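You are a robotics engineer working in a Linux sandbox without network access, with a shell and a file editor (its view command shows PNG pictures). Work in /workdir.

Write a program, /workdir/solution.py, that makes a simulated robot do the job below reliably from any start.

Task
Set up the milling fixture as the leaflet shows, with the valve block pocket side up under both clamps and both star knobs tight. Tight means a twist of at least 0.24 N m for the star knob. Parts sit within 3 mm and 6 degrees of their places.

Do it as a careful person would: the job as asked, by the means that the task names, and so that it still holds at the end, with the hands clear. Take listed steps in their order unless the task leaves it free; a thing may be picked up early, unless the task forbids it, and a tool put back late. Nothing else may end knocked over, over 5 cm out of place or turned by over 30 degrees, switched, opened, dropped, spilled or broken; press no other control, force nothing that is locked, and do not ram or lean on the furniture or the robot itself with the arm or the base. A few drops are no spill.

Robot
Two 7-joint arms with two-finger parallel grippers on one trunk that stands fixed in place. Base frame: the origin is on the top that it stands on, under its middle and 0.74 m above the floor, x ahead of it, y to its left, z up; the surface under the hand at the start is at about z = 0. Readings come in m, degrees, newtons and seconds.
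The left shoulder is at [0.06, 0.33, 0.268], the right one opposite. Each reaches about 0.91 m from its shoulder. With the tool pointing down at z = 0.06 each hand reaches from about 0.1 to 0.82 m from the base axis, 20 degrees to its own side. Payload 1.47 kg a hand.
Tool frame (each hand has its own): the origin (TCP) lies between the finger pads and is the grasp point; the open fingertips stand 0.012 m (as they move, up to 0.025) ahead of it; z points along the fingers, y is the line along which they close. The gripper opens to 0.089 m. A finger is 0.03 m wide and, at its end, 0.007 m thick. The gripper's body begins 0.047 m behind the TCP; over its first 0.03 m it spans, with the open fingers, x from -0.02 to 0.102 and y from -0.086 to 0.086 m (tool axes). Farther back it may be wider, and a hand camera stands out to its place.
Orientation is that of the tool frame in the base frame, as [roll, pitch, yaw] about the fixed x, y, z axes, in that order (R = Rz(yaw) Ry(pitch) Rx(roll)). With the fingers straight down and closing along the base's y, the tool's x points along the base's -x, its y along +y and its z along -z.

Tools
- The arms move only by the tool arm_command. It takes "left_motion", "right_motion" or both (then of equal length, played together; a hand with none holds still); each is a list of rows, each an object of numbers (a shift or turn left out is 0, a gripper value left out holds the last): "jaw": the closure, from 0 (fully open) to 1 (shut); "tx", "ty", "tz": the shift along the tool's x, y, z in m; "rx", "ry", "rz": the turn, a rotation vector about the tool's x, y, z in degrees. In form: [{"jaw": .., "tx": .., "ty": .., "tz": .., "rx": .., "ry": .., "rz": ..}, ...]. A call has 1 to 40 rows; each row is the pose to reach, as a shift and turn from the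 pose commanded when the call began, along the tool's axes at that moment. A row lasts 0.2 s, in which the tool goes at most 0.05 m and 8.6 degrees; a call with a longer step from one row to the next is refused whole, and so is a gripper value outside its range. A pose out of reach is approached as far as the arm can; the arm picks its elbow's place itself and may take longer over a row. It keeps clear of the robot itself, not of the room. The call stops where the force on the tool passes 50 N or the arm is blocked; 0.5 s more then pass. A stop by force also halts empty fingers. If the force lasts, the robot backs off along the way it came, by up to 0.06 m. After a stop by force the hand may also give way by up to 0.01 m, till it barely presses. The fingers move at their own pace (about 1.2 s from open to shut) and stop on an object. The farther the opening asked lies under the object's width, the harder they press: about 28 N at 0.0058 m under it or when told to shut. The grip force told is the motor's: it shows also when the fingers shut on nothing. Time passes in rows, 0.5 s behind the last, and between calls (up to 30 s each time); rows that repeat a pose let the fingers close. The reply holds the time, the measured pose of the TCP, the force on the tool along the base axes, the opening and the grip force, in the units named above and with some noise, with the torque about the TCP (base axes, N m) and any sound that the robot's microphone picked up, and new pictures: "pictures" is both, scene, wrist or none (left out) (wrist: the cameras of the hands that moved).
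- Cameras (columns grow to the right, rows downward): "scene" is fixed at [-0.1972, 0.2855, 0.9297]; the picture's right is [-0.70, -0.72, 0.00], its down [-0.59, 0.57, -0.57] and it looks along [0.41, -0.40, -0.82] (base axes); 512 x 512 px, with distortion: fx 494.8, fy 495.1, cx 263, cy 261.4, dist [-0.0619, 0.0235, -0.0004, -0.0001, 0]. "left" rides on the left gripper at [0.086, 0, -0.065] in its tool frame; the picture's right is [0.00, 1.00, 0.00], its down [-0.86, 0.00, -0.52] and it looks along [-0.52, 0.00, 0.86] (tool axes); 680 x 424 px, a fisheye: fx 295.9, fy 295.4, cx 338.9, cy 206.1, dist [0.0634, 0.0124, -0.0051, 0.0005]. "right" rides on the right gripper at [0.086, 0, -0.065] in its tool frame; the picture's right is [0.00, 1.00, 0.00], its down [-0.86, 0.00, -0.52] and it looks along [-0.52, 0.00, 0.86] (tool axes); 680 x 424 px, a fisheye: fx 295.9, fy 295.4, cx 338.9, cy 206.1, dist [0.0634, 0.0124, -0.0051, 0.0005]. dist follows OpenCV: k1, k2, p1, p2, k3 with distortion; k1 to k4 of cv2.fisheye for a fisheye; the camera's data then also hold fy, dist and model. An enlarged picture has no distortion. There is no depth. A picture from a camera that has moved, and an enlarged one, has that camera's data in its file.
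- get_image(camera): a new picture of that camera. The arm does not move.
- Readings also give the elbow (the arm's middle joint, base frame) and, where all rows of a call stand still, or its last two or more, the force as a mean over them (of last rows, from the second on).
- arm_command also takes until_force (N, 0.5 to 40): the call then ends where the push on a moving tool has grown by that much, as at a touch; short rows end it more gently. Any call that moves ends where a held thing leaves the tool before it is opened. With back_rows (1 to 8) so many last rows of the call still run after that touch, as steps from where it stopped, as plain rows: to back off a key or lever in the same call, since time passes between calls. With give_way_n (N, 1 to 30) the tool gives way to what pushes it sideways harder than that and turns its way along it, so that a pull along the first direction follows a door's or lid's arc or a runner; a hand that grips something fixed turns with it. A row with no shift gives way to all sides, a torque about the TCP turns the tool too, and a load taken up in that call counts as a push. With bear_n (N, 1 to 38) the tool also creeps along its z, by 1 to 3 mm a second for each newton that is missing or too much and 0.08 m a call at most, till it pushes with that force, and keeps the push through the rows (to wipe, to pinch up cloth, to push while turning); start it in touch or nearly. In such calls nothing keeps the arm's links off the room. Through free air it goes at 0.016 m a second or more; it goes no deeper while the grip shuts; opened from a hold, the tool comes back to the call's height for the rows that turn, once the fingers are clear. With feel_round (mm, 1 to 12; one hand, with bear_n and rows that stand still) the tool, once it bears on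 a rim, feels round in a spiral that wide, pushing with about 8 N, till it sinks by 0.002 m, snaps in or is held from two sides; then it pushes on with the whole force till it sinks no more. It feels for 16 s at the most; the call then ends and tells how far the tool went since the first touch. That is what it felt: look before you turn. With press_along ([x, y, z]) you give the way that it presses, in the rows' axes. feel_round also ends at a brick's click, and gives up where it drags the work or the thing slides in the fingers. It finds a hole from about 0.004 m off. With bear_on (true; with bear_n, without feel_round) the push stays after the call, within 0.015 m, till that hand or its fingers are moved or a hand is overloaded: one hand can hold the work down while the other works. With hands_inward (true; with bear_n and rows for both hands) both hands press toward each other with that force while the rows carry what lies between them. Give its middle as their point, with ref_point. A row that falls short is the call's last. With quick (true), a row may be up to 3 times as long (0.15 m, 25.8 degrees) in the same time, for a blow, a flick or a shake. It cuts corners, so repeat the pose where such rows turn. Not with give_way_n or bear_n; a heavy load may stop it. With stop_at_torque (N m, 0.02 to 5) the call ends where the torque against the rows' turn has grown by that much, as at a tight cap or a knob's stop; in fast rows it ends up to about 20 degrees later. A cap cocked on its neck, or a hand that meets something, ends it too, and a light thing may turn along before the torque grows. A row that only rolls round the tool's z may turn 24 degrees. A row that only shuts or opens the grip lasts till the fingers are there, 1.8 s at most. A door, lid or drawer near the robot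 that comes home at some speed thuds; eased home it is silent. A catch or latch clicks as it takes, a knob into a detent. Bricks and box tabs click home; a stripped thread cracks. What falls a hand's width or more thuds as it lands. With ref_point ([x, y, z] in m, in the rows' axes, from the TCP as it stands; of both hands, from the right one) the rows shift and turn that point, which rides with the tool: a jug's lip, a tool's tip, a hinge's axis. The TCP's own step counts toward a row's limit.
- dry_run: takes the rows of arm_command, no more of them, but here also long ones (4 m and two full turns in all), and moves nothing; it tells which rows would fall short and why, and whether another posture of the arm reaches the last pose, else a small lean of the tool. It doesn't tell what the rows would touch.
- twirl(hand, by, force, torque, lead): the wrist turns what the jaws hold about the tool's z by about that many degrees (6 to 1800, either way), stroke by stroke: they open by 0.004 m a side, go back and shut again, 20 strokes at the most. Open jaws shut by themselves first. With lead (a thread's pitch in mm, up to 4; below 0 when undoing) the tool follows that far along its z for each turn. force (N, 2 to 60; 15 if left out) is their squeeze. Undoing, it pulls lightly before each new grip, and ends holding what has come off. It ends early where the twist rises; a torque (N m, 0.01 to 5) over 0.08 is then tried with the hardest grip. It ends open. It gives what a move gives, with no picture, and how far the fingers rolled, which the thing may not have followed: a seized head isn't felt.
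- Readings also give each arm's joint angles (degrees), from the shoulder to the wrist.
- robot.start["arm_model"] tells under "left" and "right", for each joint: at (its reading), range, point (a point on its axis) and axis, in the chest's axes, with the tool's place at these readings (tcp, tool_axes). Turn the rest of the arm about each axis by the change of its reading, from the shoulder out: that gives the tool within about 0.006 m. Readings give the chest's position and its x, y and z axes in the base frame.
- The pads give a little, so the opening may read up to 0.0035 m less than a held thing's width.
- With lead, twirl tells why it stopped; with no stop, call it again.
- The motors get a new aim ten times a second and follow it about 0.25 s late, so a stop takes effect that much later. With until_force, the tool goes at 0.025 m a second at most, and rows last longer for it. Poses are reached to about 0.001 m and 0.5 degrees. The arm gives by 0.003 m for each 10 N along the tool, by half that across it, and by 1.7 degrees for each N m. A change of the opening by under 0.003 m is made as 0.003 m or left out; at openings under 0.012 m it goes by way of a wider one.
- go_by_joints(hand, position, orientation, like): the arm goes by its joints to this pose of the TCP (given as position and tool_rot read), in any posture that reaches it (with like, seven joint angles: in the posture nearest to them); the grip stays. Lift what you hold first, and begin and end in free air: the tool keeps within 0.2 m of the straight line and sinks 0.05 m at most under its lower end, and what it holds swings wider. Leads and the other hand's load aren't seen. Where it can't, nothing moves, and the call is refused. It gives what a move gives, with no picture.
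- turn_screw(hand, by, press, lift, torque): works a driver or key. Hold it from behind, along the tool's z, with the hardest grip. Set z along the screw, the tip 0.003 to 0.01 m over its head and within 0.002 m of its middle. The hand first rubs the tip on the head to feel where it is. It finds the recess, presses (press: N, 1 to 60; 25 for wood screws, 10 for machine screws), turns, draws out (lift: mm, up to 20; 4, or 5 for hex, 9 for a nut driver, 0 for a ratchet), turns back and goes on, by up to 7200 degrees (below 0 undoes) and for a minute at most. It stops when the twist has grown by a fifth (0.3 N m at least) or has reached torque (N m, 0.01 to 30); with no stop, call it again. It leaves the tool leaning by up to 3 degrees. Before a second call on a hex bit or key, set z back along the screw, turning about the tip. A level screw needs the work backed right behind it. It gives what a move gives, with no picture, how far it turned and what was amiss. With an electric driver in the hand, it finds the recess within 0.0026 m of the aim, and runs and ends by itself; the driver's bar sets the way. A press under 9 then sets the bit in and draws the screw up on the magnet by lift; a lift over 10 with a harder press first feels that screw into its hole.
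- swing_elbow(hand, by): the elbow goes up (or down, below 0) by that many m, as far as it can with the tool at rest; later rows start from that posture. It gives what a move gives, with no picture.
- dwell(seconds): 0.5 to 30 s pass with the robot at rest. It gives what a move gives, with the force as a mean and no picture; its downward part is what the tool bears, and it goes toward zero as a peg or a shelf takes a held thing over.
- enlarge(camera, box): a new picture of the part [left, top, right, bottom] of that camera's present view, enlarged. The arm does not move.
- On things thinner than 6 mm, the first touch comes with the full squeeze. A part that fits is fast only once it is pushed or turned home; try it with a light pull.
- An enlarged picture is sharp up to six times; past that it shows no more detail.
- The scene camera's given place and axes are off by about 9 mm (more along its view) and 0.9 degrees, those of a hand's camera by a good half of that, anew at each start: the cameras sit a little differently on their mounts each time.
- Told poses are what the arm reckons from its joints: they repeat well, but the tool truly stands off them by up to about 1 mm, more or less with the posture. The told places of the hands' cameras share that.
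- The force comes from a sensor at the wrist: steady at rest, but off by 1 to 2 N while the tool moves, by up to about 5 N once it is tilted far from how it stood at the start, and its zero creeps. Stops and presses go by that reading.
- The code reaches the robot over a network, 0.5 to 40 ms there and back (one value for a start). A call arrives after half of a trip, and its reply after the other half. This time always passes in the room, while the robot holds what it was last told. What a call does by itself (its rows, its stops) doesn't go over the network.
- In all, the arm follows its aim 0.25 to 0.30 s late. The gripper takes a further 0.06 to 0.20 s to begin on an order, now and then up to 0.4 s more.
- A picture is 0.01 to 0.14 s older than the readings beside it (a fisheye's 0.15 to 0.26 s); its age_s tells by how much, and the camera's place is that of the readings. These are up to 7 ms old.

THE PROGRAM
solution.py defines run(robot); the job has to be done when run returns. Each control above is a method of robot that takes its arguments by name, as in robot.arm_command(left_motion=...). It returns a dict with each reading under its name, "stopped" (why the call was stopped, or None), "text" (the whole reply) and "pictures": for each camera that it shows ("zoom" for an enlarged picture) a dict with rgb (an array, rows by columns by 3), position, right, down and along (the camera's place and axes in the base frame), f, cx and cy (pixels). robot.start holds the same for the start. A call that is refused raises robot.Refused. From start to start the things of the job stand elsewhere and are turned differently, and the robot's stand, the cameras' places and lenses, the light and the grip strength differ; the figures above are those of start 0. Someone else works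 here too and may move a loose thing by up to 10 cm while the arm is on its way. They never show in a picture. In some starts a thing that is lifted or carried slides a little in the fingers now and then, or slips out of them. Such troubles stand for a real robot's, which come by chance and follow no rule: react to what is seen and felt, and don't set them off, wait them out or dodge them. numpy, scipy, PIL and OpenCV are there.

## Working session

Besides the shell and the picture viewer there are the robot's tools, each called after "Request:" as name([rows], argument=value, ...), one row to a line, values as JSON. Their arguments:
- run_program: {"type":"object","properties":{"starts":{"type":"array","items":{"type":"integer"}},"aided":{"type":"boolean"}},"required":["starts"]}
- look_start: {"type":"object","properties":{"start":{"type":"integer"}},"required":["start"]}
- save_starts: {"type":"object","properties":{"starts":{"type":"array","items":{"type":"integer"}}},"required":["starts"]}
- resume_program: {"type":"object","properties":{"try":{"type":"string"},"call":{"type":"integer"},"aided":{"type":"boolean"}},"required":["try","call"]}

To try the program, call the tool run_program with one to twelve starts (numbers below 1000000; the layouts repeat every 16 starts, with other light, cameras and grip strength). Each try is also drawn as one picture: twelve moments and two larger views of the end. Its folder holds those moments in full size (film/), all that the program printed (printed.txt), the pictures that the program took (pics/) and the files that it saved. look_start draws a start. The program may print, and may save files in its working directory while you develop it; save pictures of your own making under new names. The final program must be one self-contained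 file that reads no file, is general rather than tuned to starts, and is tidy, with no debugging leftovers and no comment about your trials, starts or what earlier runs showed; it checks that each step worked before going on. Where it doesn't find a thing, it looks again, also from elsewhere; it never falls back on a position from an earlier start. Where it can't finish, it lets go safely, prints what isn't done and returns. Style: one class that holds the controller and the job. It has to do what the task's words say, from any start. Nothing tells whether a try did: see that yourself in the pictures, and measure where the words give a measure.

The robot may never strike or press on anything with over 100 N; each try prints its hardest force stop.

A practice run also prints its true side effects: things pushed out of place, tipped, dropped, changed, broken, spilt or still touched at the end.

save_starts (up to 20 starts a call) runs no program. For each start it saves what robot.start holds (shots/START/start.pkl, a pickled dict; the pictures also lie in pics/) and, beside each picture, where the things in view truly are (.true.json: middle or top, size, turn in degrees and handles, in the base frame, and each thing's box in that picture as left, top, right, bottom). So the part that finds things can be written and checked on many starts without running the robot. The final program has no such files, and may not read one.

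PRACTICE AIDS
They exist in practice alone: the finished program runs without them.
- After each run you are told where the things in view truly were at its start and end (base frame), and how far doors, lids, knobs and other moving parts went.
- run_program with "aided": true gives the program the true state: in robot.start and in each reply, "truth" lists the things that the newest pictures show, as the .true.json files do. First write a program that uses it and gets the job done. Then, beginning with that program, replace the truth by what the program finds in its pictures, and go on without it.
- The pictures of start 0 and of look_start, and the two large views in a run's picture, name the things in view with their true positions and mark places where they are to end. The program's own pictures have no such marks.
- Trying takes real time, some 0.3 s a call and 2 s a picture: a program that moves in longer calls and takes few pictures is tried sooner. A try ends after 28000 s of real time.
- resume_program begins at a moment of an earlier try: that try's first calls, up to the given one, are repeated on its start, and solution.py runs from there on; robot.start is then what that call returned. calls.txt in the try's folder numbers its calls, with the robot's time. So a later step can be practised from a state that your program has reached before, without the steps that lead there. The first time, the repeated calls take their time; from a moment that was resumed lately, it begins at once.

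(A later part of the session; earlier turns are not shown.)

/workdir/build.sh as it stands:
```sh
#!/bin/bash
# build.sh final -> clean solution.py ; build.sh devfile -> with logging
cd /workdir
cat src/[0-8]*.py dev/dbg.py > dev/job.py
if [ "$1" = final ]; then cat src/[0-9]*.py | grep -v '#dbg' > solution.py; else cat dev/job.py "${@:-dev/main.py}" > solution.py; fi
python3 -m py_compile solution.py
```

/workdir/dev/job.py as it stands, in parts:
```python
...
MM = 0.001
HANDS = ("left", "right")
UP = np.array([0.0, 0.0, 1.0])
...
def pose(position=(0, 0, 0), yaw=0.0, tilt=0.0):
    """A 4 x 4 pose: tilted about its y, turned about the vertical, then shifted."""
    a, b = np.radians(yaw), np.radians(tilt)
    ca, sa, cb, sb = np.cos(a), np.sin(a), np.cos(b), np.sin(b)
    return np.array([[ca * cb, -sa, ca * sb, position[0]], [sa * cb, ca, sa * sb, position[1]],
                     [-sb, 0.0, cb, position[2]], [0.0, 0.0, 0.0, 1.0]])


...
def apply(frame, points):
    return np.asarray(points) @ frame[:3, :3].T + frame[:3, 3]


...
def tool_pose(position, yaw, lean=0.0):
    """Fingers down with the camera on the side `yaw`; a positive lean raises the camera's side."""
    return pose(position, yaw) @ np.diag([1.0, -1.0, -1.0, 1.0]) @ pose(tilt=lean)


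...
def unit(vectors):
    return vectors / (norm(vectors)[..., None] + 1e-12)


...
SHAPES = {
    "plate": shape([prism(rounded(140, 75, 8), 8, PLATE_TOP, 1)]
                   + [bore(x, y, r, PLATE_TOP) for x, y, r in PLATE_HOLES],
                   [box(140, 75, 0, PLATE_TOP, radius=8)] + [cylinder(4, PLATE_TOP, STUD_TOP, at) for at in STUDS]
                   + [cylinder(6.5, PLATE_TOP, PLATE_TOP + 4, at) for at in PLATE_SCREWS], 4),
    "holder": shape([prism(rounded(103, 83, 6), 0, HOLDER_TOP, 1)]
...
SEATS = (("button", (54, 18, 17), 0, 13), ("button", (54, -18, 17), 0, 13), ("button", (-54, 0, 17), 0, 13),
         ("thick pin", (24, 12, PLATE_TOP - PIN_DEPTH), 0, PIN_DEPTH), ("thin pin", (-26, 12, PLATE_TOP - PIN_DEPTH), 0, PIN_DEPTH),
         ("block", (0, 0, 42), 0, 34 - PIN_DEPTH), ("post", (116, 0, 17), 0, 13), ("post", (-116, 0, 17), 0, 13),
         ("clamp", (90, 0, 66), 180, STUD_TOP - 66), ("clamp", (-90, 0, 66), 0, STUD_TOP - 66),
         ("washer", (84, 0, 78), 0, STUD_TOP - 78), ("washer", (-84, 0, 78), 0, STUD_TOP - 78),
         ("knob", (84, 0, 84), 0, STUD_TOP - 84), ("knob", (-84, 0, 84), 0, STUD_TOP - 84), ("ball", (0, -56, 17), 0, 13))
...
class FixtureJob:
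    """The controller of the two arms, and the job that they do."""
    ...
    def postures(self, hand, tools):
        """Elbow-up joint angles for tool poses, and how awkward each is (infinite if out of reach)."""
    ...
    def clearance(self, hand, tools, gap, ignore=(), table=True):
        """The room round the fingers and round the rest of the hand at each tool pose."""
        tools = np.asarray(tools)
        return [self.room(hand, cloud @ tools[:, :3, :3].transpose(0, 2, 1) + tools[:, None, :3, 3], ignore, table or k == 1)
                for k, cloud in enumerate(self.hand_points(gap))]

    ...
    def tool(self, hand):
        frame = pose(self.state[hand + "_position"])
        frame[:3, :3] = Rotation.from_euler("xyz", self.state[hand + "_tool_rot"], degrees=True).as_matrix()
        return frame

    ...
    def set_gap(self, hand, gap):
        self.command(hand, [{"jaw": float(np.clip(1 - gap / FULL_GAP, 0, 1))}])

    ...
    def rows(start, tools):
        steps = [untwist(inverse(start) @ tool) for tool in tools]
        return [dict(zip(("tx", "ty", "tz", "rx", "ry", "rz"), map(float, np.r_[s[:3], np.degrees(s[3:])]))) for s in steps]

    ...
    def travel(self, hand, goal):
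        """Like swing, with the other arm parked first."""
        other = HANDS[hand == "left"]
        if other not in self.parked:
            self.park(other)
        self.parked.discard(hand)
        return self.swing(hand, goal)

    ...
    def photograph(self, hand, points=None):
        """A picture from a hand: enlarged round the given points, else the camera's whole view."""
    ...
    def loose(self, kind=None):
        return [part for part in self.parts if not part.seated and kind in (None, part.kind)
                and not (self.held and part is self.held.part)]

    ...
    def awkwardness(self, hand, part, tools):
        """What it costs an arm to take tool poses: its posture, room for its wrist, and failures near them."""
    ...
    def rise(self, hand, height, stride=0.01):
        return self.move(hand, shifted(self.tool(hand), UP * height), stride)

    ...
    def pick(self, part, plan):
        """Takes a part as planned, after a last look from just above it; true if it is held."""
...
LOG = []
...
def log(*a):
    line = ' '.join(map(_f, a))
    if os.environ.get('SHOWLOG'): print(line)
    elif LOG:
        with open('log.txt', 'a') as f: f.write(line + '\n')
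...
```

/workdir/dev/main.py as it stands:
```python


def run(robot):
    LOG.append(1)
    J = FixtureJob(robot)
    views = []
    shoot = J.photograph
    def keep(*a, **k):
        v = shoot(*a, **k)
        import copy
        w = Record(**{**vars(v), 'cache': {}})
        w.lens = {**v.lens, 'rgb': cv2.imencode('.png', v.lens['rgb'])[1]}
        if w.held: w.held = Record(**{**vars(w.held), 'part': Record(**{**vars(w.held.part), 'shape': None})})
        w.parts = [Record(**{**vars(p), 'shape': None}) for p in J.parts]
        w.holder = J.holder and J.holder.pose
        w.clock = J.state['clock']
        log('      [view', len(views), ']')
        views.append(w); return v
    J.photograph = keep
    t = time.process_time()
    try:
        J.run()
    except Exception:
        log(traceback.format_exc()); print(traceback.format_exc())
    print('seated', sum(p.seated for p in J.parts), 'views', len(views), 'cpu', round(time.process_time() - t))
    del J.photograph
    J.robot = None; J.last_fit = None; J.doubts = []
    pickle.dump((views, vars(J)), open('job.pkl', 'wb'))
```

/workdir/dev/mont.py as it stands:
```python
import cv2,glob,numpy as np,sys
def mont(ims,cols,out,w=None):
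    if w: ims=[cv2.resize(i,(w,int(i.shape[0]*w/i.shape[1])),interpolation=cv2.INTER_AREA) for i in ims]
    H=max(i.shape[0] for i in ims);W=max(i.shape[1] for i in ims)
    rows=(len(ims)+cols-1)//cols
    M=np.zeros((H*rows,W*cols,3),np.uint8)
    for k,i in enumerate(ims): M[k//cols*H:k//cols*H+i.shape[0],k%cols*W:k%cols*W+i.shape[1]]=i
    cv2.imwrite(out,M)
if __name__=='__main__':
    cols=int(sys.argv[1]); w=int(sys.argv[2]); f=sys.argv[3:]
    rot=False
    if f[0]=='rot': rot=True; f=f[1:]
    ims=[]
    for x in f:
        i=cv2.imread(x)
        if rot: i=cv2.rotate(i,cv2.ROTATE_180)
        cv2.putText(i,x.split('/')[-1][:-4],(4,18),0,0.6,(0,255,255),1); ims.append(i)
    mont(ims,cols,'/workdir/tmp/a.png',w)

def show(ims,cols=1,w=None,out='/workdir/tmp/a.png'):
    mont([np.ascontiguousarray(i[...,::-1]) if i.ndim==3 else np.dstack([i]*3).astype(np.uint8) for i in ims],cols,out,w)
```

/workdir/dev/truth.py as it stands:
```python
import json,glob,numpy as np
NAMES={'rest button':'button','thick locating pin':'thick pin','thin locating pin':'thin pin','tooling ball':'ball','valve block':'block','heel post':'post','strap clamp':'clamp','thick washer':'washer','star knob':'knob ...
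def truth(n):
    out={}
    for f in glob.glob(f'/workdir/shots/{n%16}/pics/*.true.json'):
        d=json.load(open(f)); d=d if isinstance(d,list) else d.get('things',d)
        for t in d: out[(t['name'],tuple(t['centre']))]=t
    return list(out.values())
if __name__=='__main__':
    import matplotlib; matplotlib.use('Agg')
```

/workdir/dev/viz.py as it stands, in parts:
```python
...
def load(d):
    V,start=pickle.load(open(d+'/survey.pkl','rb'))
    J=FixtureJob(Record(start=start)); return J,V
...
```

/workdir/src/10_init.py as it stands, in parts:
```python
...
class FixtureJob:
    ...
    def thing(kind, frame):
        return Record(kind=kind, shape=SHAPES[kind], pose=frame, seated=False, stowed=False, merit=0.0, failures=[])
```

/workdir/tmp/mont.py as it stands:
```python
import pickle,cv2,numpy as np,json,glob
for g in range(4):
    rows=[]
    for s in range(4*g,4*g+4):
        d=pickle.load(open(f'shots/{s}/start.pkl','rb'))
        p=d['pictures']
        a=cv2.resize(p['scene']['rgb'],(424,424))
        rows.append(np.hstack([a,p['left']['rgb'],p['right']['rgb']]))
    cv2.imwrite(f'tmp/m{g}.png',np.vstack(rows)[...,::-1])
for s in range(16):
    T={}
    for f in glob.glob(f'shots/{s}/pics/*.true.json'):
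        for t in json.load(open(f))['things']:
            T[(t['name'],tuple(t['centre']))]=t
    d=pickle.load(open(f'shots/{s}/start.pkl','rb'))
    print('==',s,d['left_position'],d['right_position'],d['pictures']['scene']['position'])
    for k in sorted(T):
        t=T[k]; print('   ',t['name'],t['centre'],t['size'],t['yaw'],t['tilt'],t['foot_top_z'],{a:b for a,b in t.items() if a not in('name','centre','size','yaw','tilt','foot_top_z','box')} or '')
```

```bash
cd /workdir && grep -v 'guess\|\[view' runs/013_start0/log.txt | cut -c1-330; python3 dev/mont.py 5 380 runs/013_start0/s0*.jpg
```

```text
survey {left=<[ 230.3 -150.8    0. ] yaw 89.9 z [-0.  0.  1.]> right=<[ 229.5 -152.1    0. ] yaw 89.7 z [0.002 0.002 1.   ]>} leaflet 0.9664 [ 0.4586 -0.1372  0.0088] holder [ 0.3333 -0.4188 -0.    ]
tile [ 0.22 -0.18  0.  ] 1 {'post', 'clamp', 'thick pin', 'thin pin', 'ball', 'knob', 'block', 'button', 'washer'}
  blob [ 0.327  -0.0581  0.025 ] 1112 False False None None
  blob [0.1595 0.0421 0.025 ] 165 False False None None
  blob [ 0.1296 -0.2115  0.025 ] 302 True False (ball, 1, [ 0.1303 -0.2112  0.0275], 0.723, 1.321) False
  blob [ 0.3317 -0.1909  0.025 ] 205 True False (button, 1, [ 0.3335 -0.1912  0.0125], 0.8125, 1.407) True
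  blob [ 0.1205 -0.0908  0.025 ] 140 True False (thick pin, 1, [ 0.1237 -0.0941  0.023 ], 0.6886, 1.27) False
inspect [ 0.1296 -0.2115  0.025 ]
  blob [ 0.1187 -0.2294  0.025 ] 191 True True (ball, 1, [ 0.131  -0.2123  0.0275], 0.7175, 1.492) True
inspect [ 0.1205 -0.0908  0.025 ]
  blob [ 0.119  -0.1049  0.025 ] 108 True True (thick pin, 1, [ 0.1243 -0.0956  0.0229], 0.819, 1.538) True
inspect [ 0.327  -0.0581  0.025 ]
  blob [0.3399 0.0352 0.025 ] 2114 False False None None
  blob [ 0.3293 -0.0551  0.025 ] 1005 True True (knob, 1, [ 0.3284 -0.0576  0.014 ], 0.7956, 1.665) True
tile [0.28 0.12 0.  ] 0.6938 {'post', 'clamp', 'thin pin', 'knob', 'block', 'button', 'washer'}
  blob [0.3648 0.172  0.025 ] 2280 True False (clamp, 1, [0.3603 0.1648 0.006 ], 0.9349, 1.559) True
  blob [0.1669 0.2363 0.025 ] 7400 False False None None
  blob [0.1618 0.0579 0.025 ] 950 True False (knob, 1, [0.1604 0.0567 0.014 ], 0.8827, 1.503) True
  blob [0.3356 0.0418 0.025 ] 1924 True False (clamp, 1, [0.344  0.0419 0.006 ], 0.9153, 1.545) True
  blob [ 0.2009 -0.0176  0.025 ] 250 False False None None
inspect [0.3399 0.0352 0.025 ]
inspect [ 0.2009 -0.0176  0.025 ]
tile [ 0.26 -0.42  0.  ] 0.5006 {'post', 'thin pin', 'block', 'washer', 'button'}
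  blob [ 0.1333 -0.4021  0.025 ] 373 True False (washer, 1, [ 0.1259 -0.4034  0.003 ], 0.8213, 1.434) False
  blob [ 0.4043 -0.529   0.025 ] 137 False False None None
  blob [ 0.3994 -0.3321  0.025 ] 543 True False (washer, 1, [ 0.3935 -0.3399  0.032 ], 0.9426, 1.605) True
  blob [ 0.4369 -0.4576  0.025 ] 98 False False None None
  blob [ 0.4038 -0.3937  0.025 ] 506 True False (washer, 1, [ 0.3937 -0.392   0.032 ], 0.9528, 1.615) True
  blob [ 0.3392 -0.3928  0.025 ] 71 True False (thin pin, 1, [ 0.3357 -0.3924  0.029 ], 0.8818, 1.48) True
  blob [ 0.2359 -0.2361  0.025 ] 55 True False (thin pin, -0, [ 0.2348 -0.2244  0.034 ], 0.4251, 1.007) False
inspect [ 0.1333 -0.4021  0.025 ]
  blob [ 0.1289 -0.3914  0.025 ] 223 True True (post, 1, [ 0.143  -0.4018  0.0281], 0.7942, 1.63) True
inspect [ 0.2359 -0.2361  0.025 ]
tile [ 0.16 -0.66  0.  ] 0.3509 {'block', 'post', 'button'}
  blob [ 0.1077 -0.5531  0.025 ] 224 True False (button, 1, [ 0.1075 -0.5517  0.0125], 0.8642, 1.459) True
tile [ 0.48 -0.56  0.  ] 0.2964 {'block', 'post', 'button'}
  blob [ 0.467  -0.4678  0.025 ] 699 True False (post, 0, [ 0.4631 -0.4658  0.01  ], 0.5252, 1.13) False
  blob [ 0.4075 -0.5307  0.025 ] 215 True False (button, 1, [ 0.4067 -0.5295  0.0125], 0.8979, 1.491) True
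inspect [ 0.467  -0.4678  0.025 ]
  blob [ 0.4671 -0.4682  0.025 ] 485 True True (post, -0, [ 0.4629 -0.4665  0.01  ], 0.6342, 1.265) True
tile [ 0.44 -0.18  0.  ] 0.2489 {'block'}
tile [0.12 0.1  0.  ] 0.2073 {'block'}
  blob [0.2126 0.1882 0.025 ] 8910 True False (block, 1, [0.1968 0.2018 0.012 ], 0.8776, 1.533) True
  blob [ 0.0493 -0.0503  0.025 ] 705 False False None None
found button <[ 333.5 -191.2   -0. ] yaw 0.0 z [-0.  0.  1.]> 1.407
found ball <[ 131.  -212.3    0. ] yaw 0.0 z [-0.  0.  1.]> 1.492
found thick pin <[124.3 -95.6  -0.1] yaw 0.0 z [0. 0. 1.]> 1.538
found knob <[328.4 -57.6  -0. ] yaw 0.7 z [0. 0. 1.]> 1.665
found clamp <[360.3 164.8  -0. ] yaw -133.3 z [-0.  0.  1.]> 1.559
found knob <[160.4  56.7  -0. ] yaw 16.2 z [0. 0. 1.]> 1.503
found clamp <[344.   41.9   0. ] yaw 43.7 z [0. 0. 1.]> 1.545
found washer <[ 393.5 -339.9   29. ] yaw -89.7 z [-0. -0.  1.]> 1.605
found washer <[ 393.7 -392.    29. ] yaw -89.7 z [-0.  0.  1.]> 1.615
found thin pin <[ 335.7 -392.4    6. ] yaw -89.7 z [-0.  0.  1.]> 1.48
found post <[ 143.  -401.8    0.1] yaw -0.0 z [-0.  0.  1.]> 1.63
found button <[ 107.5 -551.7   -0. ] yaw 0.0 z [ 0. -0.  1.]> 1.459
found button <[ 406.7 -529.5   -0. ] yaw 0.0 z [0. 0. 1.]> 1.491
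found post <[ 435.8 -459.4   10. ] yaw 165.1 lean -90.0> 1.265
found block <[196.8 201.8  -0. ] yaw 138.7 z [0. 0. 1.]> 1.533
148.2 button <[ 333.5 -191.2   -0. ] yaw 0.0 z [-0.  0.  1.]> True {hand=left cost=2.651 in_hand=<[ 0.   0.  39.8] yaw 0.0 lean 0.0> width=0.016 pick={tool=<[ 333.5 -191.2   39.8] yaw 0.0 lean 0.0> cost=0.1486 index=0 opening=0.028} place={tool=<[211.9 -97.9  56.8] yaw -120.3 lean 0.1> cost=0.4848 index=15 opening=0.028} target=
  hover <[ 334.1 -189.7   -0.1] yaw 0.0 z [0. 0. 1.]> [ 0.5488  1.5477 -0.048 ] {score=0.8593 share=1 length=131}
      [snap 0 ]
    lower [-0.0006 -0.0005 -0.0005] None (0.1, -0.1, 0)
  grip 0.016 0.016 28.3 (0.1, -0.4, 0.1)
  in hand [ 0.1758 -0.3731 -0.8363] [0.4941 0.386  0.0011] {score=0.7547 share=1 length=124.1}
      [snap 1 ]
  plate [-0.1126  0.0958 -0.    ] {score=0.9786 share=0.02719 length=24.28}
      [snap 2 ]
    above (-0.2, -0.3, -0.3)
    stopped: stopped in row 13 (left hand): the force on the tool changed by as much as was asked; the commanded pose now lies on the row's line, as far along as the tool got
    lower [-0.     -0.0001  0.0046] None (0, -0.2, 0.2)
  check [-0.1085 -0.074   0.4223] {score=0.9066 share=0.8046 length=104.8}
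      [snap 3 ]
192.1 button <[ 406.7 -529.5   -0. ] yaw 0.0 z [0. 0. 1.]> True {hand=right cost=3.801 in_hand=<[-2.7  0.  43. ] yaw 0.0 lean -10.0> width=0.016 pick={tool=<[ 410.2 -539.    41.9] yaw -70.0 lean -10.0> cost=0.2774 index=29 opening=0.02616} place={tool=<[257.9 -99.9  58.8] yaw -10.3 lean -10.1> cost=0.4812 index=26 opening=0.028}
  hover <[ 406.1 -531.     0.1] yaw -0.0 z [0. 0. 1.]> [-0.6469 -1.4378  0.0833] {score=0.8799 share=1 length=124.1}
      [snap 4 ]
    lower [ 0.0006 -0.0005  0.0005] None (-0.1, 0.3, 0.2)
  grip 0.016 0.016 28.2 (-0.4, 0.4, 0.2)
  in hand [-0.5476 -0.1736 -0.0758] [ 0.0141 -0.2571  0.0095] {score=0.287 share=1 length=124.4}
      [snap 5 ]
  plate [-0.4155 -0.4962  0.    ] {score=0.9636 share=0.03744 length=36.78}
      [snap 6 ]
    above (-0.1, 0.2, 0)
    stopped: stopped in row 13 (right hand): the force on the tool changed by as much as was asked; the commanded pose now lies on the row's line, as far along as the tool got
    lower [0.001  0.0014 0.005 ] None (0.8, 5.8, -1.1)
  check [ 0.1674 -0.0487 -0.1266] {score=0.919 share=0.8054 length=104.5}
      [snap 7 ]
230.8 button <[ 107.5 -551.7   -0. ] yaw 0.0 z [ 0. -0.  1.]> True {hand=right cost=4.279 in_hand=<[18.5  0.  39.3] yaw 0.0 lean -20.0> width=0.016 pick={tool=<[ 106.8 -547.9   43.3] yaw -80.0 lean -20.0> cost=0.1929 index=28 opening=0.028} place={tool=<[ 229.3 -209.9   60.4] yaw 89.7 lean -20.1> cost=1.58 index=0 opening=0.028}
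  hover <[ 106.7 -552.8    0.1] yaw 0.0 z [ 0. -0.  1.]> [-0.7937 -1.1009  0.1327] {score=0.8408 share=1 length=123.5}
      [snap 8 ]
    lower [-0.0005  0.0011 -0.    ] None (-0.2, 0.4, 0.4)
  grip 0.016 0.016 27.6 (-0.3, 0.4, 0.5)
  in hand [-1.5487  0.2564 -0.0969] [-0.0447 -1.0425  0.0516] {score=0.7727 share=1 length=124.8}
      [snap 9 ]
  plate [0.5184 0.2399 0.    ] {score=0.8732 share=0.03921 length=30.12}
      [snap 10 ]
    above (0, 0.2, -0.1)
    stopped: stopped in row 13 (right hand): the force on the tool changed by as much as was asked; the commanded pose now lies on the row's line, as far along as the tool got
    lower [0.0001 0.0009 0.0043] None (2, 2.1, -0.2)
  check [0.4242 0.1044 0.1875] {score=0.9002 share=0.803 length=103}
      [snap 11 ]
266.2 thick pin <[124.3 -95.6  -0.1] yaw 0.0 z [0. 0. 1.]> True {hand=left cost=1.537 in_hand=<[ 0.  0. -3.] yaw 180.0 z [-0.  0.  1.]> width=0.012 pick={tool=<[124.3 -95.6  43. ] yaw -80.0 lean 0.0> cost=0.3163 index=28 opening=0.024} place={tool=<[ 217.8 -128.    57. ] yaw -80.3 lean 0.1> cost=0.1308 index=19 opening=0.024} ta
  hover <[124.3 -93.8   0. ] yaw 0.0 z [0. 0. 1.]> [0.0013 1.8156 0.0944] {score=0.8748 share=1 length=109.4}
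      [snap 12 ]
    lower [ 0.     -0.0001  0.    ] None (0.2, -0.1, 0.1)
  grip 0.0115 0.012 28 (-0.1, -0.2, 0.3)
  in hand [ 0.0351 -0.5947  0.1032] [ 0.3513 -0.3452 -0.0052] {score=0.6862 share=1 length=107.6}
      [snap 13 ]
  plate [-0.4337 -0.0535 -0.    ] {score=0.9678 share=0.01324 length=13.58}
      [snap 14 ]
    above (-0.2, -0.5, -0.4)
    stopped: stopped in row 7 (left hand): the force on the tool changed by as much as was asked; the commanded pose now lies on the row's line, as far along as the tool got
    lower [ 0.0006 -0.0001  0.0176] None (-0.1, 0.5, -0.7)
    feel [0.0007 0.0011 0.0015] clock: 307.8
left_position: [0.2186, -0.1248, 0.0586]
left_tool_rot: [178.5, -2.8, -79.9]
left_wrist_force: [-0.3, 0.7, 1.0]
left_mean force: [-0.18, 1.66, 6.9]
left_torque: [0.06, -0.03, 0.02]
left_finger_gap: 0.0115
left_grip_force: 28.2
left_joint angles: [55.1, 16.8, 15.1, 128.1, -4.3, 33.3, -7.0]
left_elbow: [0.125, 0.2129, 0.534]
right_position: [0.1435, -0.8032, 0.3802]
right_tool_rot: [-179.9, 0.0, -45.4]
right_wrist_force: [0.0, 0.5, 0.3]
right_mean force: [-0.19, 0.44, 0.35]
right_torque: [-0.07, 0.0, 0.01]
right_finger_gap: 0.0275
right_grip_force: 0.0
right_joint angles: [-71.5, 1.
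  check [0.4865 0.0138 2.4261] {score=0.9119 share=0.7196 length=79.41}
      [snap 15 ]
311.4 thin pin <[ 335.7 -392.4    6. ] yaw -89.7 z [-0.  0.  1.]> True {hand=left cost=1.876 in_hand=<[1.9 0.  1.1] yaw 180.0 z [-0.342  0.     0.94 ]> width=0.008 pick={tool=<[ 335.  -390.4   52.4] yaw -69.7 lean 20.0> cost=0.0644 index=2 opening=0.02} place={tool=<[ 219.3 -176.9   60.5] yaw -150.3 lean 20.1> cost=0.5066 index=
  hover <[ 336.1 -391.3    6. ] yaw -89.7 z [-0.  0.  1.]> [0.3494 1.034  0.0273] {score=0.8736 share=0.7137 length=52.19}
      [snap 16 ]
    lower [-0.0002 -0.0007  0.0001] None (0.1, -0.3, -0.1)
  grip 0.008 0.008 28.1 (-0.6, -0.6, 0)
```

View /workdir/tmp/a.png

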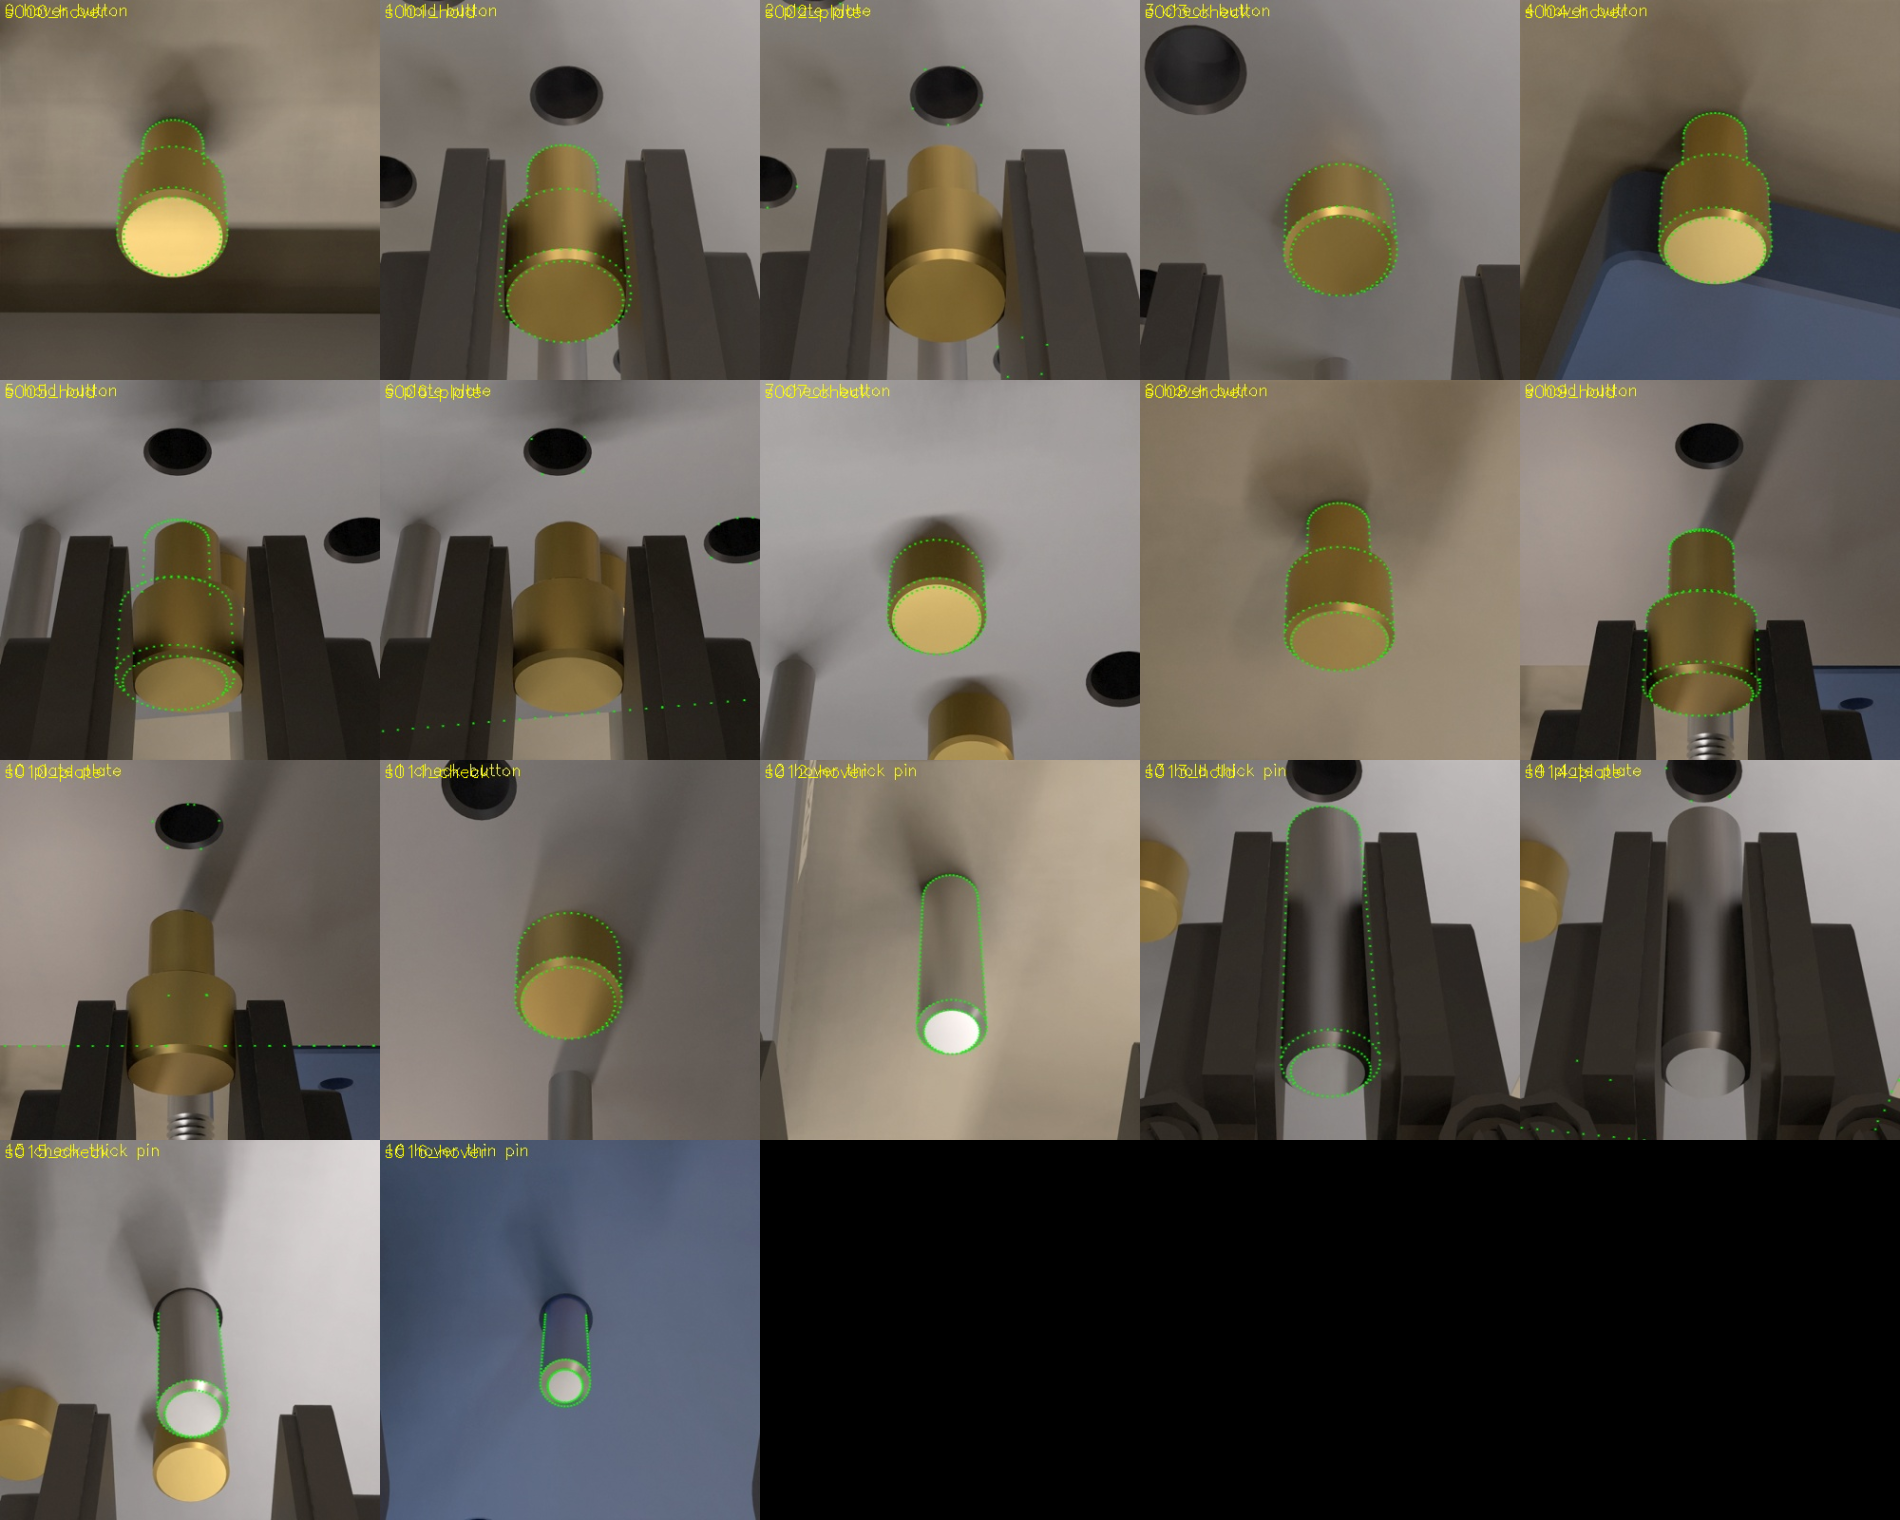

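```bash
cd /workdir && tail -22 runs/013_start0/calls.txt | cut -c1-260; grep -v 'guess\|\[view\|\[snap' runs/013_start1/log.txt | cut -c1-250 | tail -32
```

```text
208 309.0 s arm_command
209 310.4 s arm_command
210 311.4 s dwell
211 311.4 s enlarge
212 316.4 s arm_command
213 318.6 s arm_command
214 319.6 s dwell
215 319.6 s enlarge
216 321.1 s arm_command
217 321.8 s arm_command
218 322.6 s arm_command
219 323.4 s arm_command
220 325.3 s arm_command
221 326.1 s arm_command
222 326.9 s arm_command
223 327.6 s arm_command
224 329.0 s arm_command
225 330.3 s arm_command
226 333.2 s arm_command
227 334.1 s arm_command
228 334.9 s arm_command
229 335.7 s arm_command
found knob <[196.5 231.2  -0. ] yaw 20.4 z [-0.  0.  1.]> 1.497
found block <[422.9 365.8  -0. ] yaw -92.4 z [-0. -0.  1.]> 1.855
found ball <[ 422.  -208.9    0. ] yaw 0.0 z [-0.  0.  1.]> 1.414
179.7 button <[ 375.3 -215.2   -0. ] yaw -0.0 z [-0.  0.  1.]> True {hand=left cost=2.922 in_hand=<[ 0.   0.  39.8] yaw 0.0 lean 0.0> width=0.016 pick={tool=<[ 375.3 -215.2   39.8] yaw -10.0 lean 0.0> cost=0.187 index=35 opening=0.028} place={tool=<[
  hover <[ 375.  -214.7   -0. ] yaw 0.0 z [ 0. -0.  1.]> [-0.2467  0.4763 -0.0272] {score=0.8575 share=1 length=130.9}
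    lower [0.0004 0.0002 0.0005] None (-0.5, 0, -0.1)
  grip 0.016 0.016 28.1 (-0.4, 0.2, 0.1)
  in hand [-0.419  -0.4385 -0.4536] [ 0.0191  0.0764 -0.0008] {score=0.7402 share=1 length=124.1}
  plate [-0.0338  0.3374  0.    ] {score=0.9728 share=0.04168 length=36.92}
    above (-0.5, 0.1, -0.4)
    stopped: stopped in row 6 (left hand): the force on the tool changed by as much as was asked; the commanded pose now lies on the row's line, as far along as the tool got
    lower [-0.0001  0.0003  0.0157] None (-0.7, 0.6, 0)
    feel [-0.0004  0.0004 -0.0002] clock: 221.4
left_position: [0.2617, 0.0041, 0.0564]
left_tool_rot: [-179.5, -0.1, -119.9]
left_wrist_force: [-0.4, 0.0, 0.6]
left_mean force: [-1.49, 1.7, 6.8]
left_torque: [-0.04, -0.11, 0.0]
left_finger_gap: 0.016
left_grip_force: 27.9
left_joint angles: [38.6, 2.5, 19.5, 147.1, -2.0, 30.1, -60.0]
left_elbow: [0.0982, 0.2769, 0.5587]
right_position: [0.1449, -0.8024, 0.3792]
right_tool_rot: [179.8, 0.0, -125.9]
right_wrist_force: [0.1, -0.3, -0.1]
right_mean force: [0.07, -0.26, -0.11]
right_torque: [0.04, 0.01, 0.0]
right_finger_gap: 0.0888
right_grip_force: 0.0
right_joint angles: [-64.3,
  check [-0.2333  0.1773  0.6112] {score=0.8913 share=0.8039 length=104.5}
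224.7 button <[ 155.1 -341.3   -0. ] yaw 0.0 z [0. 0. 1.]> False None
```

```bash
cd /workdir && cat > dev/post.py <<'EOF'
from viz import *
import job
F=job._f
def reload(d):
    V,state=pickle.load(open(f'/workdir/runs/{d}/job.pkl','rb'))
    J=FixtureJob.__new__(FixtureJob); vars(J).update(state)
    for t in J.fixed+list(J.parked_arms.values())+[J.plate,J.holder,J.leaflet]+J.parts+([J.held.part] if J.held else []):
        if t is not None: t.shape=SHAPES[t.kind]
    J.hand_clouds={}
    for v in V:
        v.lens['rgb']=cv2.imdecode(v.lens['rgb'],1)
        for p in v.parts+([v.held.part] if v.held else []): p.shape=SHAPES[p.kind]
    return J,V
def seats(): return [Record(kind=kind, pose=pose(np.array(place) * MM, yaw), depth=depth * MM) for kind, place, yaw, depth in SEATS]
def desc(pl):
    return None if pl is None else f"{pl.hand} c={pl.cost:.2f} w={pl.width*1000:.0f} pick {F(pl.pick.tool)} {pl.pick.cost:.1f} o={pl.pick.opening*1000:.0f} place {F(pl.place.tool)} {pl.place.cost:.1f}"
EOF
cat > dev/t11.py <<'EOF'
from post import *
J,V=reload('013_start1')
for p in J.parts: print(p.kind,F(p.pose))
print(F(J.holder.pose))
part=[p for p in J.loose('button') if p.pose[0,3]<0.2][0]
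for lean in (-35,-20,0,20,35,50):
  tools=np.array([tool_pose(part.pose[:3,3]+UP*0.04,yaw,lean) for yaw in range(0,360,20)])
  print(lean)
  for h in HANDS: print('  ',h,J.postures(h,tools)[1].round(1),J.awkwardness(h,part,tools).round(1))
  print('   ',*[(c*1000).round() for c in J.clearance('left',tools,0.022,[part])])
J,V=reload('013_start0')
print(F(J.tool('left')),J.state['left_joint angles'],J.state['text'][-300:], F(J.held.in_hand))
EOF
cd dev; python3 t11.py
```

```text
clamp <[163.1  95.5  -0. ] yaw 65.5 z [0. 0. 1.]>
clamp <[403.4  47.2  -0. ] yaw -54.7 z [ 0. -0.  1.]>
button <[262.4   3.1  17.1] yaw 89.9 z [-0.    -0.001  1.   ]>
button <[ 155.1 -341.3   -0. ] yaw 0.0 z [0. 0. 1.]>
washer <[ 331.6 -279.    29. ] yaw -88.1 z [-0.  0.  1.]>
washer <[ 333.3 -331.    29. ] yaw -88.1 z [-0.  0.  1.]>
thin pin <[ 275.1 -332.9    6. ] yaw -88.1 z [0. 0. 1.]>
thick pin <[ 213.9 -221.7   -0. ] yaw -0.0 z [0. 0. 1.]>
button <[ 421.1 -378.     0. ] yaw 0.0 z [-0. -0.  1.]>
post <[ 397.2 -445.8    0. ] yaw 0.0 z [-0. -0.  1.]>
post <[ 190.8 -476.9    0. ] yaw 0.0 z [-0.  0.  1.]>
knob <[438.2 222.5  -0. ] yaw 51.9 z [-0.  0.  1.]>
knob <[196.5 231.2  -0. ] yaw 20.4 z [-0.  0.  1.]>
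block <[422.9 365.8  -0. ] yaw -92.4 z [-0. -0.  1.]>
ball <[ 422.  -208.9    0. ] yaw 0.0 z [-0.  0.  1.]>
<[ 275.8 -358.8    0. ] yaw -88.1 z [-0.  0.  1.]>
-35
   left [0.7 0.2 0.2 0.6 2.9 inf 2.3 0.4 0.2 0.2 inf inf inf inf inf inf inf inf] [0.7 0.2 0.2 inf inf inf inf inf inf inf inf inf inf inf inf inf inf inf]
   right [2.  2.3 2.9 inf inf inf inf inf inf inf inf inf inf inf inf inf 2.4 2. ] [2.  2.3 2.9 inf inf inf inf inf inf inf inf inf inf inf inf inf 2.4 2. ]
    [11. 11. 11. 11. 11. 11. 11.  9. 10. 11. 10.  9. 11. 10. 11. 11. 11. 11.] [ -2.  -2.  -9. -14. -10. -18. -35. -55. -56. -58. -59. -42. -22. -13.  -2. -12.  -3.  -2.]
-20
   left [0.1 0.2 0.2 0.3 1.6 inf 1.1 0.2 0.2 0.2 0.1 inf inf inf inf inf inf 3.4] [inf inf inf inf inf inf inf inf inf inf inf inf inf inf inf inf inf inf]
   right [inf inf inf inf inf inf inf inf inf inf inf inf inf inf inf inf inf inf] [inf inf inf inf inf inf inf inf inf inf inf inf inf inf inf inf inf inf]
    [11. 10. 10. 11. 11. 10. 11.  8.  9. 11. 10.  8. 10. 11. 11. 10. 10. 11.] [-15. -15. -26.  -5. -14. -20. -35. -55. -47. -49. -59. -41. -24. -16. -10. -32. -19. -15.]
0
   left [0.1 0.2 0.2 0.7 2.5 inf 2.  0.5 0.2 0.2 0.1 0.1 0.1 0.  0.  0.  0.1 0.1] [inf inf inf inf inf inf inf inf inf inf inf inf inf inf inf inf inf inf]
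   right [inf inf inf inf inf inf inf inf inf inf inf inf inf inf inf inf inf inf] [inf inf inf inf inf inf inf inf inf inf inf inf inf inf inf inf inf inf]
    [15. 11.  9. 10. 12. 11.  9. 10. 15. 15. 11.  9. 10. 12. 11.  9. 10. 15.] [-13. -22. -31. -24. -16. -19. -29. -27. -42. -39. -23. -31. -24. -16. -19. -29. -27. -14.]
20
   left [0.2 0.2 inf inf inf inf inf inf 3.6 0.2 0.2 0.2 0.2 0.5 0.7 0.4 0.1 0.2] [inf inf inf inf inf inf inf inf inf inf inf inf inf inf inf inf inf inf]
   right [inf inf inf inf inf inf inf inf inf inf inf inf inf inf inf inf inf inf] [inf inf inf inf inf inf inf inf inf inf inf inf inf inf inf inf inf inf]
    [11. 10.  8. 10. 11. 11. 10. 10. 11. 11. 10. 10. 11. 11. 10. 11.  8.  9.] [-49. -59. -41. -24. -16. -10.  -3. -21. -33. -31. -22. -10.  -5. -14. -20. -35. -55. -47.]
35
   left [0.3 3.7 inf inf inf inf inf inf inf 0.8 0.3 0.3 0.6 2.8 inf 2.3 0.4 0.3] [inf inf inf inf inf inf inf inf inf 0.8 0.3 0.3 inf inf inf inf inf inf]
   right [inf inf inf inf inf inf inf inf inf inf inf inf inf inf inf inf inf inf] [inf inf inf inf inf inf inf inf inf inf inf inf inf inf inf inf inf inf]
    [11. 10.  9. 11. 10. 11. 11. 11. 11. 11. 11. 11. 11. 11. 11. 11.  9. 10.] [-58. -59. -42. -22. -13. -24.  -3. -10. -10.  -8. -11.  -5. -24. -10. -18. -35. -55. -56.]
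50
   left [0.3 inf inf inf inf inf inf inf inf inf 0.3 0.3 0.9 4.7 inf 3.6 0.7 0.3] [inf inf inf inf inf inf inf inf inf inf 0.3 0.3 0.9 inf inf inf inf inf]
   right [inf inf inf inf inf inf inf inf inf inf inf inf inf inf inf inf inf inf] [inf inf inf inf inf inf inf inf inf inf inf inf inf inf inf inf inf inf]
    [12. 12. 11. 12. 11. 11. 11. 12. 12. 12. 12. 11. 11. 10. 12. 12. 11. 12.] [-44. -41. -35. -22. -11. -27. -23. -16. -15. -15. -15. -21. -27.  -5. -18. -33. -45. -43.]
<[ 256.9 -238.4  172.2] yaw -129.8 lean 14.3> [41.1, 26.8, 30.5, 97.3, -0.3, 53.1, -61.4] p: 0.0275
right_grip_force: 0.1
right_joint angles: [-71.5, 1.5, -8.7, 90.1, 0.3, 88.4, -34.8]
right_elbow: [0.071, -0.389, 0.5599]
left joints allow a turn about the tool's z of: [0.0, -250.0]
chest position: [-0.0001, -0.0001, 0.2681]
chest axes: [[1.0, 0.0, 0.0], [0.0, 1.0, 0.0], [0.0, 0.0, 1.0]] <[2.2 0.2 1. ] yaw 179.8 z [-0.345  0.008  0.938]>
```

View /workdir/runs/013_start1/film.png

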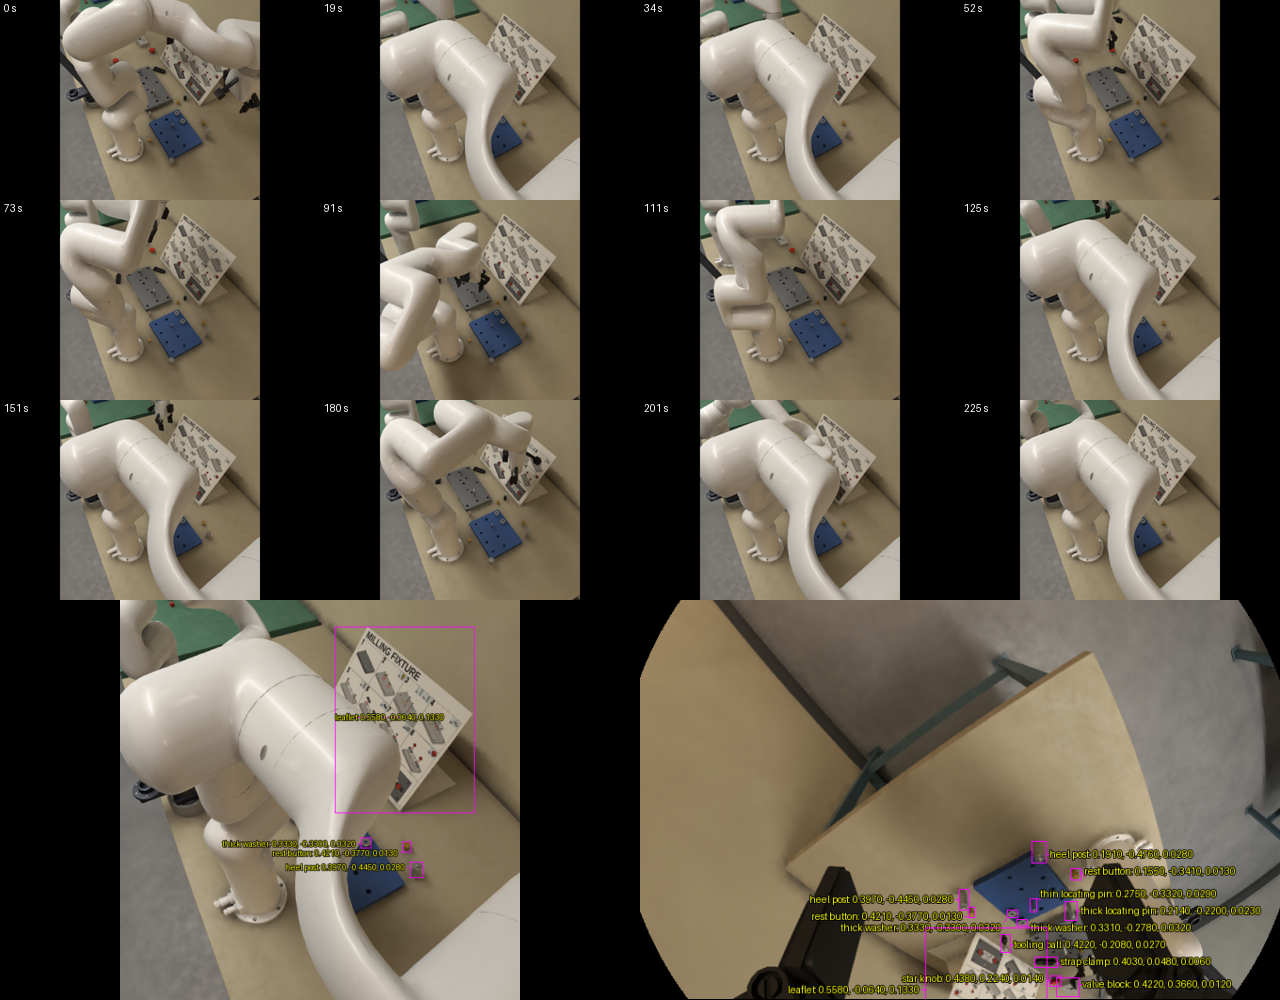

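```bash
cd /workdir && cat > dev/e8.py <<'EOF'


def run(robot):
    LOG.append(1)
    J = FixtureJob(robot)
    J.plate = J.thing('plate', pose((0.23, -0.15, 0), 90)); J.leaflet = J.thing('leaflet', pose((0.45, -0.14, 0), 0, -62))
    for h in HANDS: J.rise(h, 0.08)
    V = []
    def aim(eye, target):
        z = unit(np.array(target, float) - eye); y = unit(np.cross(z, UP)); x = np.cross(y, z)
        f = np.eye(4); f[:3, :3] = np.c_[x, y, z]
        if f[2, 0] < 0: f = f @ pose(yaw=180)
        f[:3, 3] = eye
        return f
    for hand, s in (('left', -1), ('right', 1)):
        for place, yaw, lean in (((0.12, s * 0.02, 0.36), 90 * s, 80), ((0.30, s * 0.10, 0.33), 135 * s, 80), ((0.2, 0.02 * s, 0.25), 110 * s, 85)):
            ok = J.travel(hand, tool_pose(place, yaw, lean))
            log(hand, ok, J.tool(hand), J.state[hand + '_joint angles'], J.state[HANDS[hand == 'left'] + '_joint angles'])
            v = J.photograph(hand); V.append(v)
            V.append(Record(scene=robot.get_image(camera='scene')['pictures']['scene'], joints=v.joints))
        # probe with the closed fingers
        J.set_gap(hand, 0.0)
        base = J.bases[HANDS[hand == 'left']]
        for az in (90, 60, 30):
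            ok = J.travel(hand, tool_pose(base + apply(pose(yaw=-s * az), (0.22, 0, 0.25)), 180 - s * az, 85))
            log('probe', hand, az, ok, J.tool(hand))
            for z in (0.08, 0.13, 0.17, 0.2, 0.23, 0.27, 0.31, 0.35, 0.4):
                tools = [tool_pose(base + apply(pose(yaw=-s * az), (r, 0, z)), 180 - s * az, 85) for r in np.arange(0.22, 0.03, -0.005)]
                r = robot.dry_run(**{hand + '_motion': J.rows(J.tool(hand), tools)})
                log(z, r['text'][:500].replace('\n', ' | '))
        J.travel(hand, tool_pose((0.3, -0.1 * s, 0.33), 0, 0))
    pickle.dump((V, dict(robot.start)), open('survey.pkl', 'wb'))
EOF
./build.sh dev/e8.py
```

```text
(no output)
```

Request:
run_program(starts=[0])

```text
start 0: the program ran to its end; ended at 69 s after 96 calls; force stops 0; side effects: none; picture: runs/014_start0/film.png
truly, at the start (base frame, m): rest button middle [0.334, -0.189, 0.013], turned 49.0 degrees; rest button middle [0.107, -0.552, 0.013], turned 30.0 degrees; rest button middle [0.407, -0.529, 0.013], turned -77.0 degrees; thick locating pin middle [0.124, -0.093, 0.023], turned -91.0 degrees; thin locating pin middle [0.336, -0.391, 0.029], turned -89.0 degrees; tooling ball middle [0.131, -0.21, 0.027], turned 47.0 degrees; valve block middle [0.196, 0.205, 0.012], turned -41.0 degrees; heel post middle [0.464, -0.465, 0.01], turned -105.0 degrees; strap clamp middle [0.344, 0.045, 0.006], turned -136.0 degrees; thick washer middle [0.394, -0.338, 0.032], turned -89.0 degrees; heel post middle [0.143, -0.401, 0.028], turned -108.0 degrees; strap clamp middle [0.36, 0.168, 0.006], turned 47.0 degrees; thick washer middle [0.394, -0.39, 0.032], turned -89.0 degrees; star knob middle [0.328, -0.055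, 0.014], turned 31.0 degrees; star knob middle [0.161, 0.059, 0.014], turned -13.0 degrees; fixture parts holder middle [0.336, -0.417, 0.017], turned -89.0 degrees
truly, at the end (base frame, m): rest button middle [0.334, -0.189, 0.013], turned 49.0 degrees; rest button middle [0.107, -0.552, 0.013], turned 30.0 degrees; rest button middle [0.407, -0.529, 0.013], turned -77.0 degrees; thick locating pin middle [0.124, -0.093, 0.023], turned -91.0 degrees; thin locating pin middle [0.336, -0.391, 0.029], turned -89.0 degrees; tooling ball middle [0.131, -0.21, 0.027], turned 47.0 degrees; valve block middle [0.196, 0.205, 0.012], turned -41.0 degrees; heel post middle [0.464, -0.465, 0.01], turned -105.0 degrees; strap clamp middle [0.344, 0.045, 0.006], turned -136.0 degrees; thick washer middle [0.394, -0.338, 0.032], turned -89.0 degrees; heel post middle [0.143, -0.401, 0.028], turned -108.0 degrees; strap clamp middle [0.36, 0.168, 0.006], turned 47.0 degrees; thick washer middle [0.394, -0.39, 0.032], turned -89.0 degrees; star knob middle [0.328, -0.055, 0.014], turned 31.0 degrees; star knob middle [0.161, 0.059, 0.014], turned -13.0 degrees; leaflet middle [0.554, -0.132, 0.133], turned -89.0 degrees
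```

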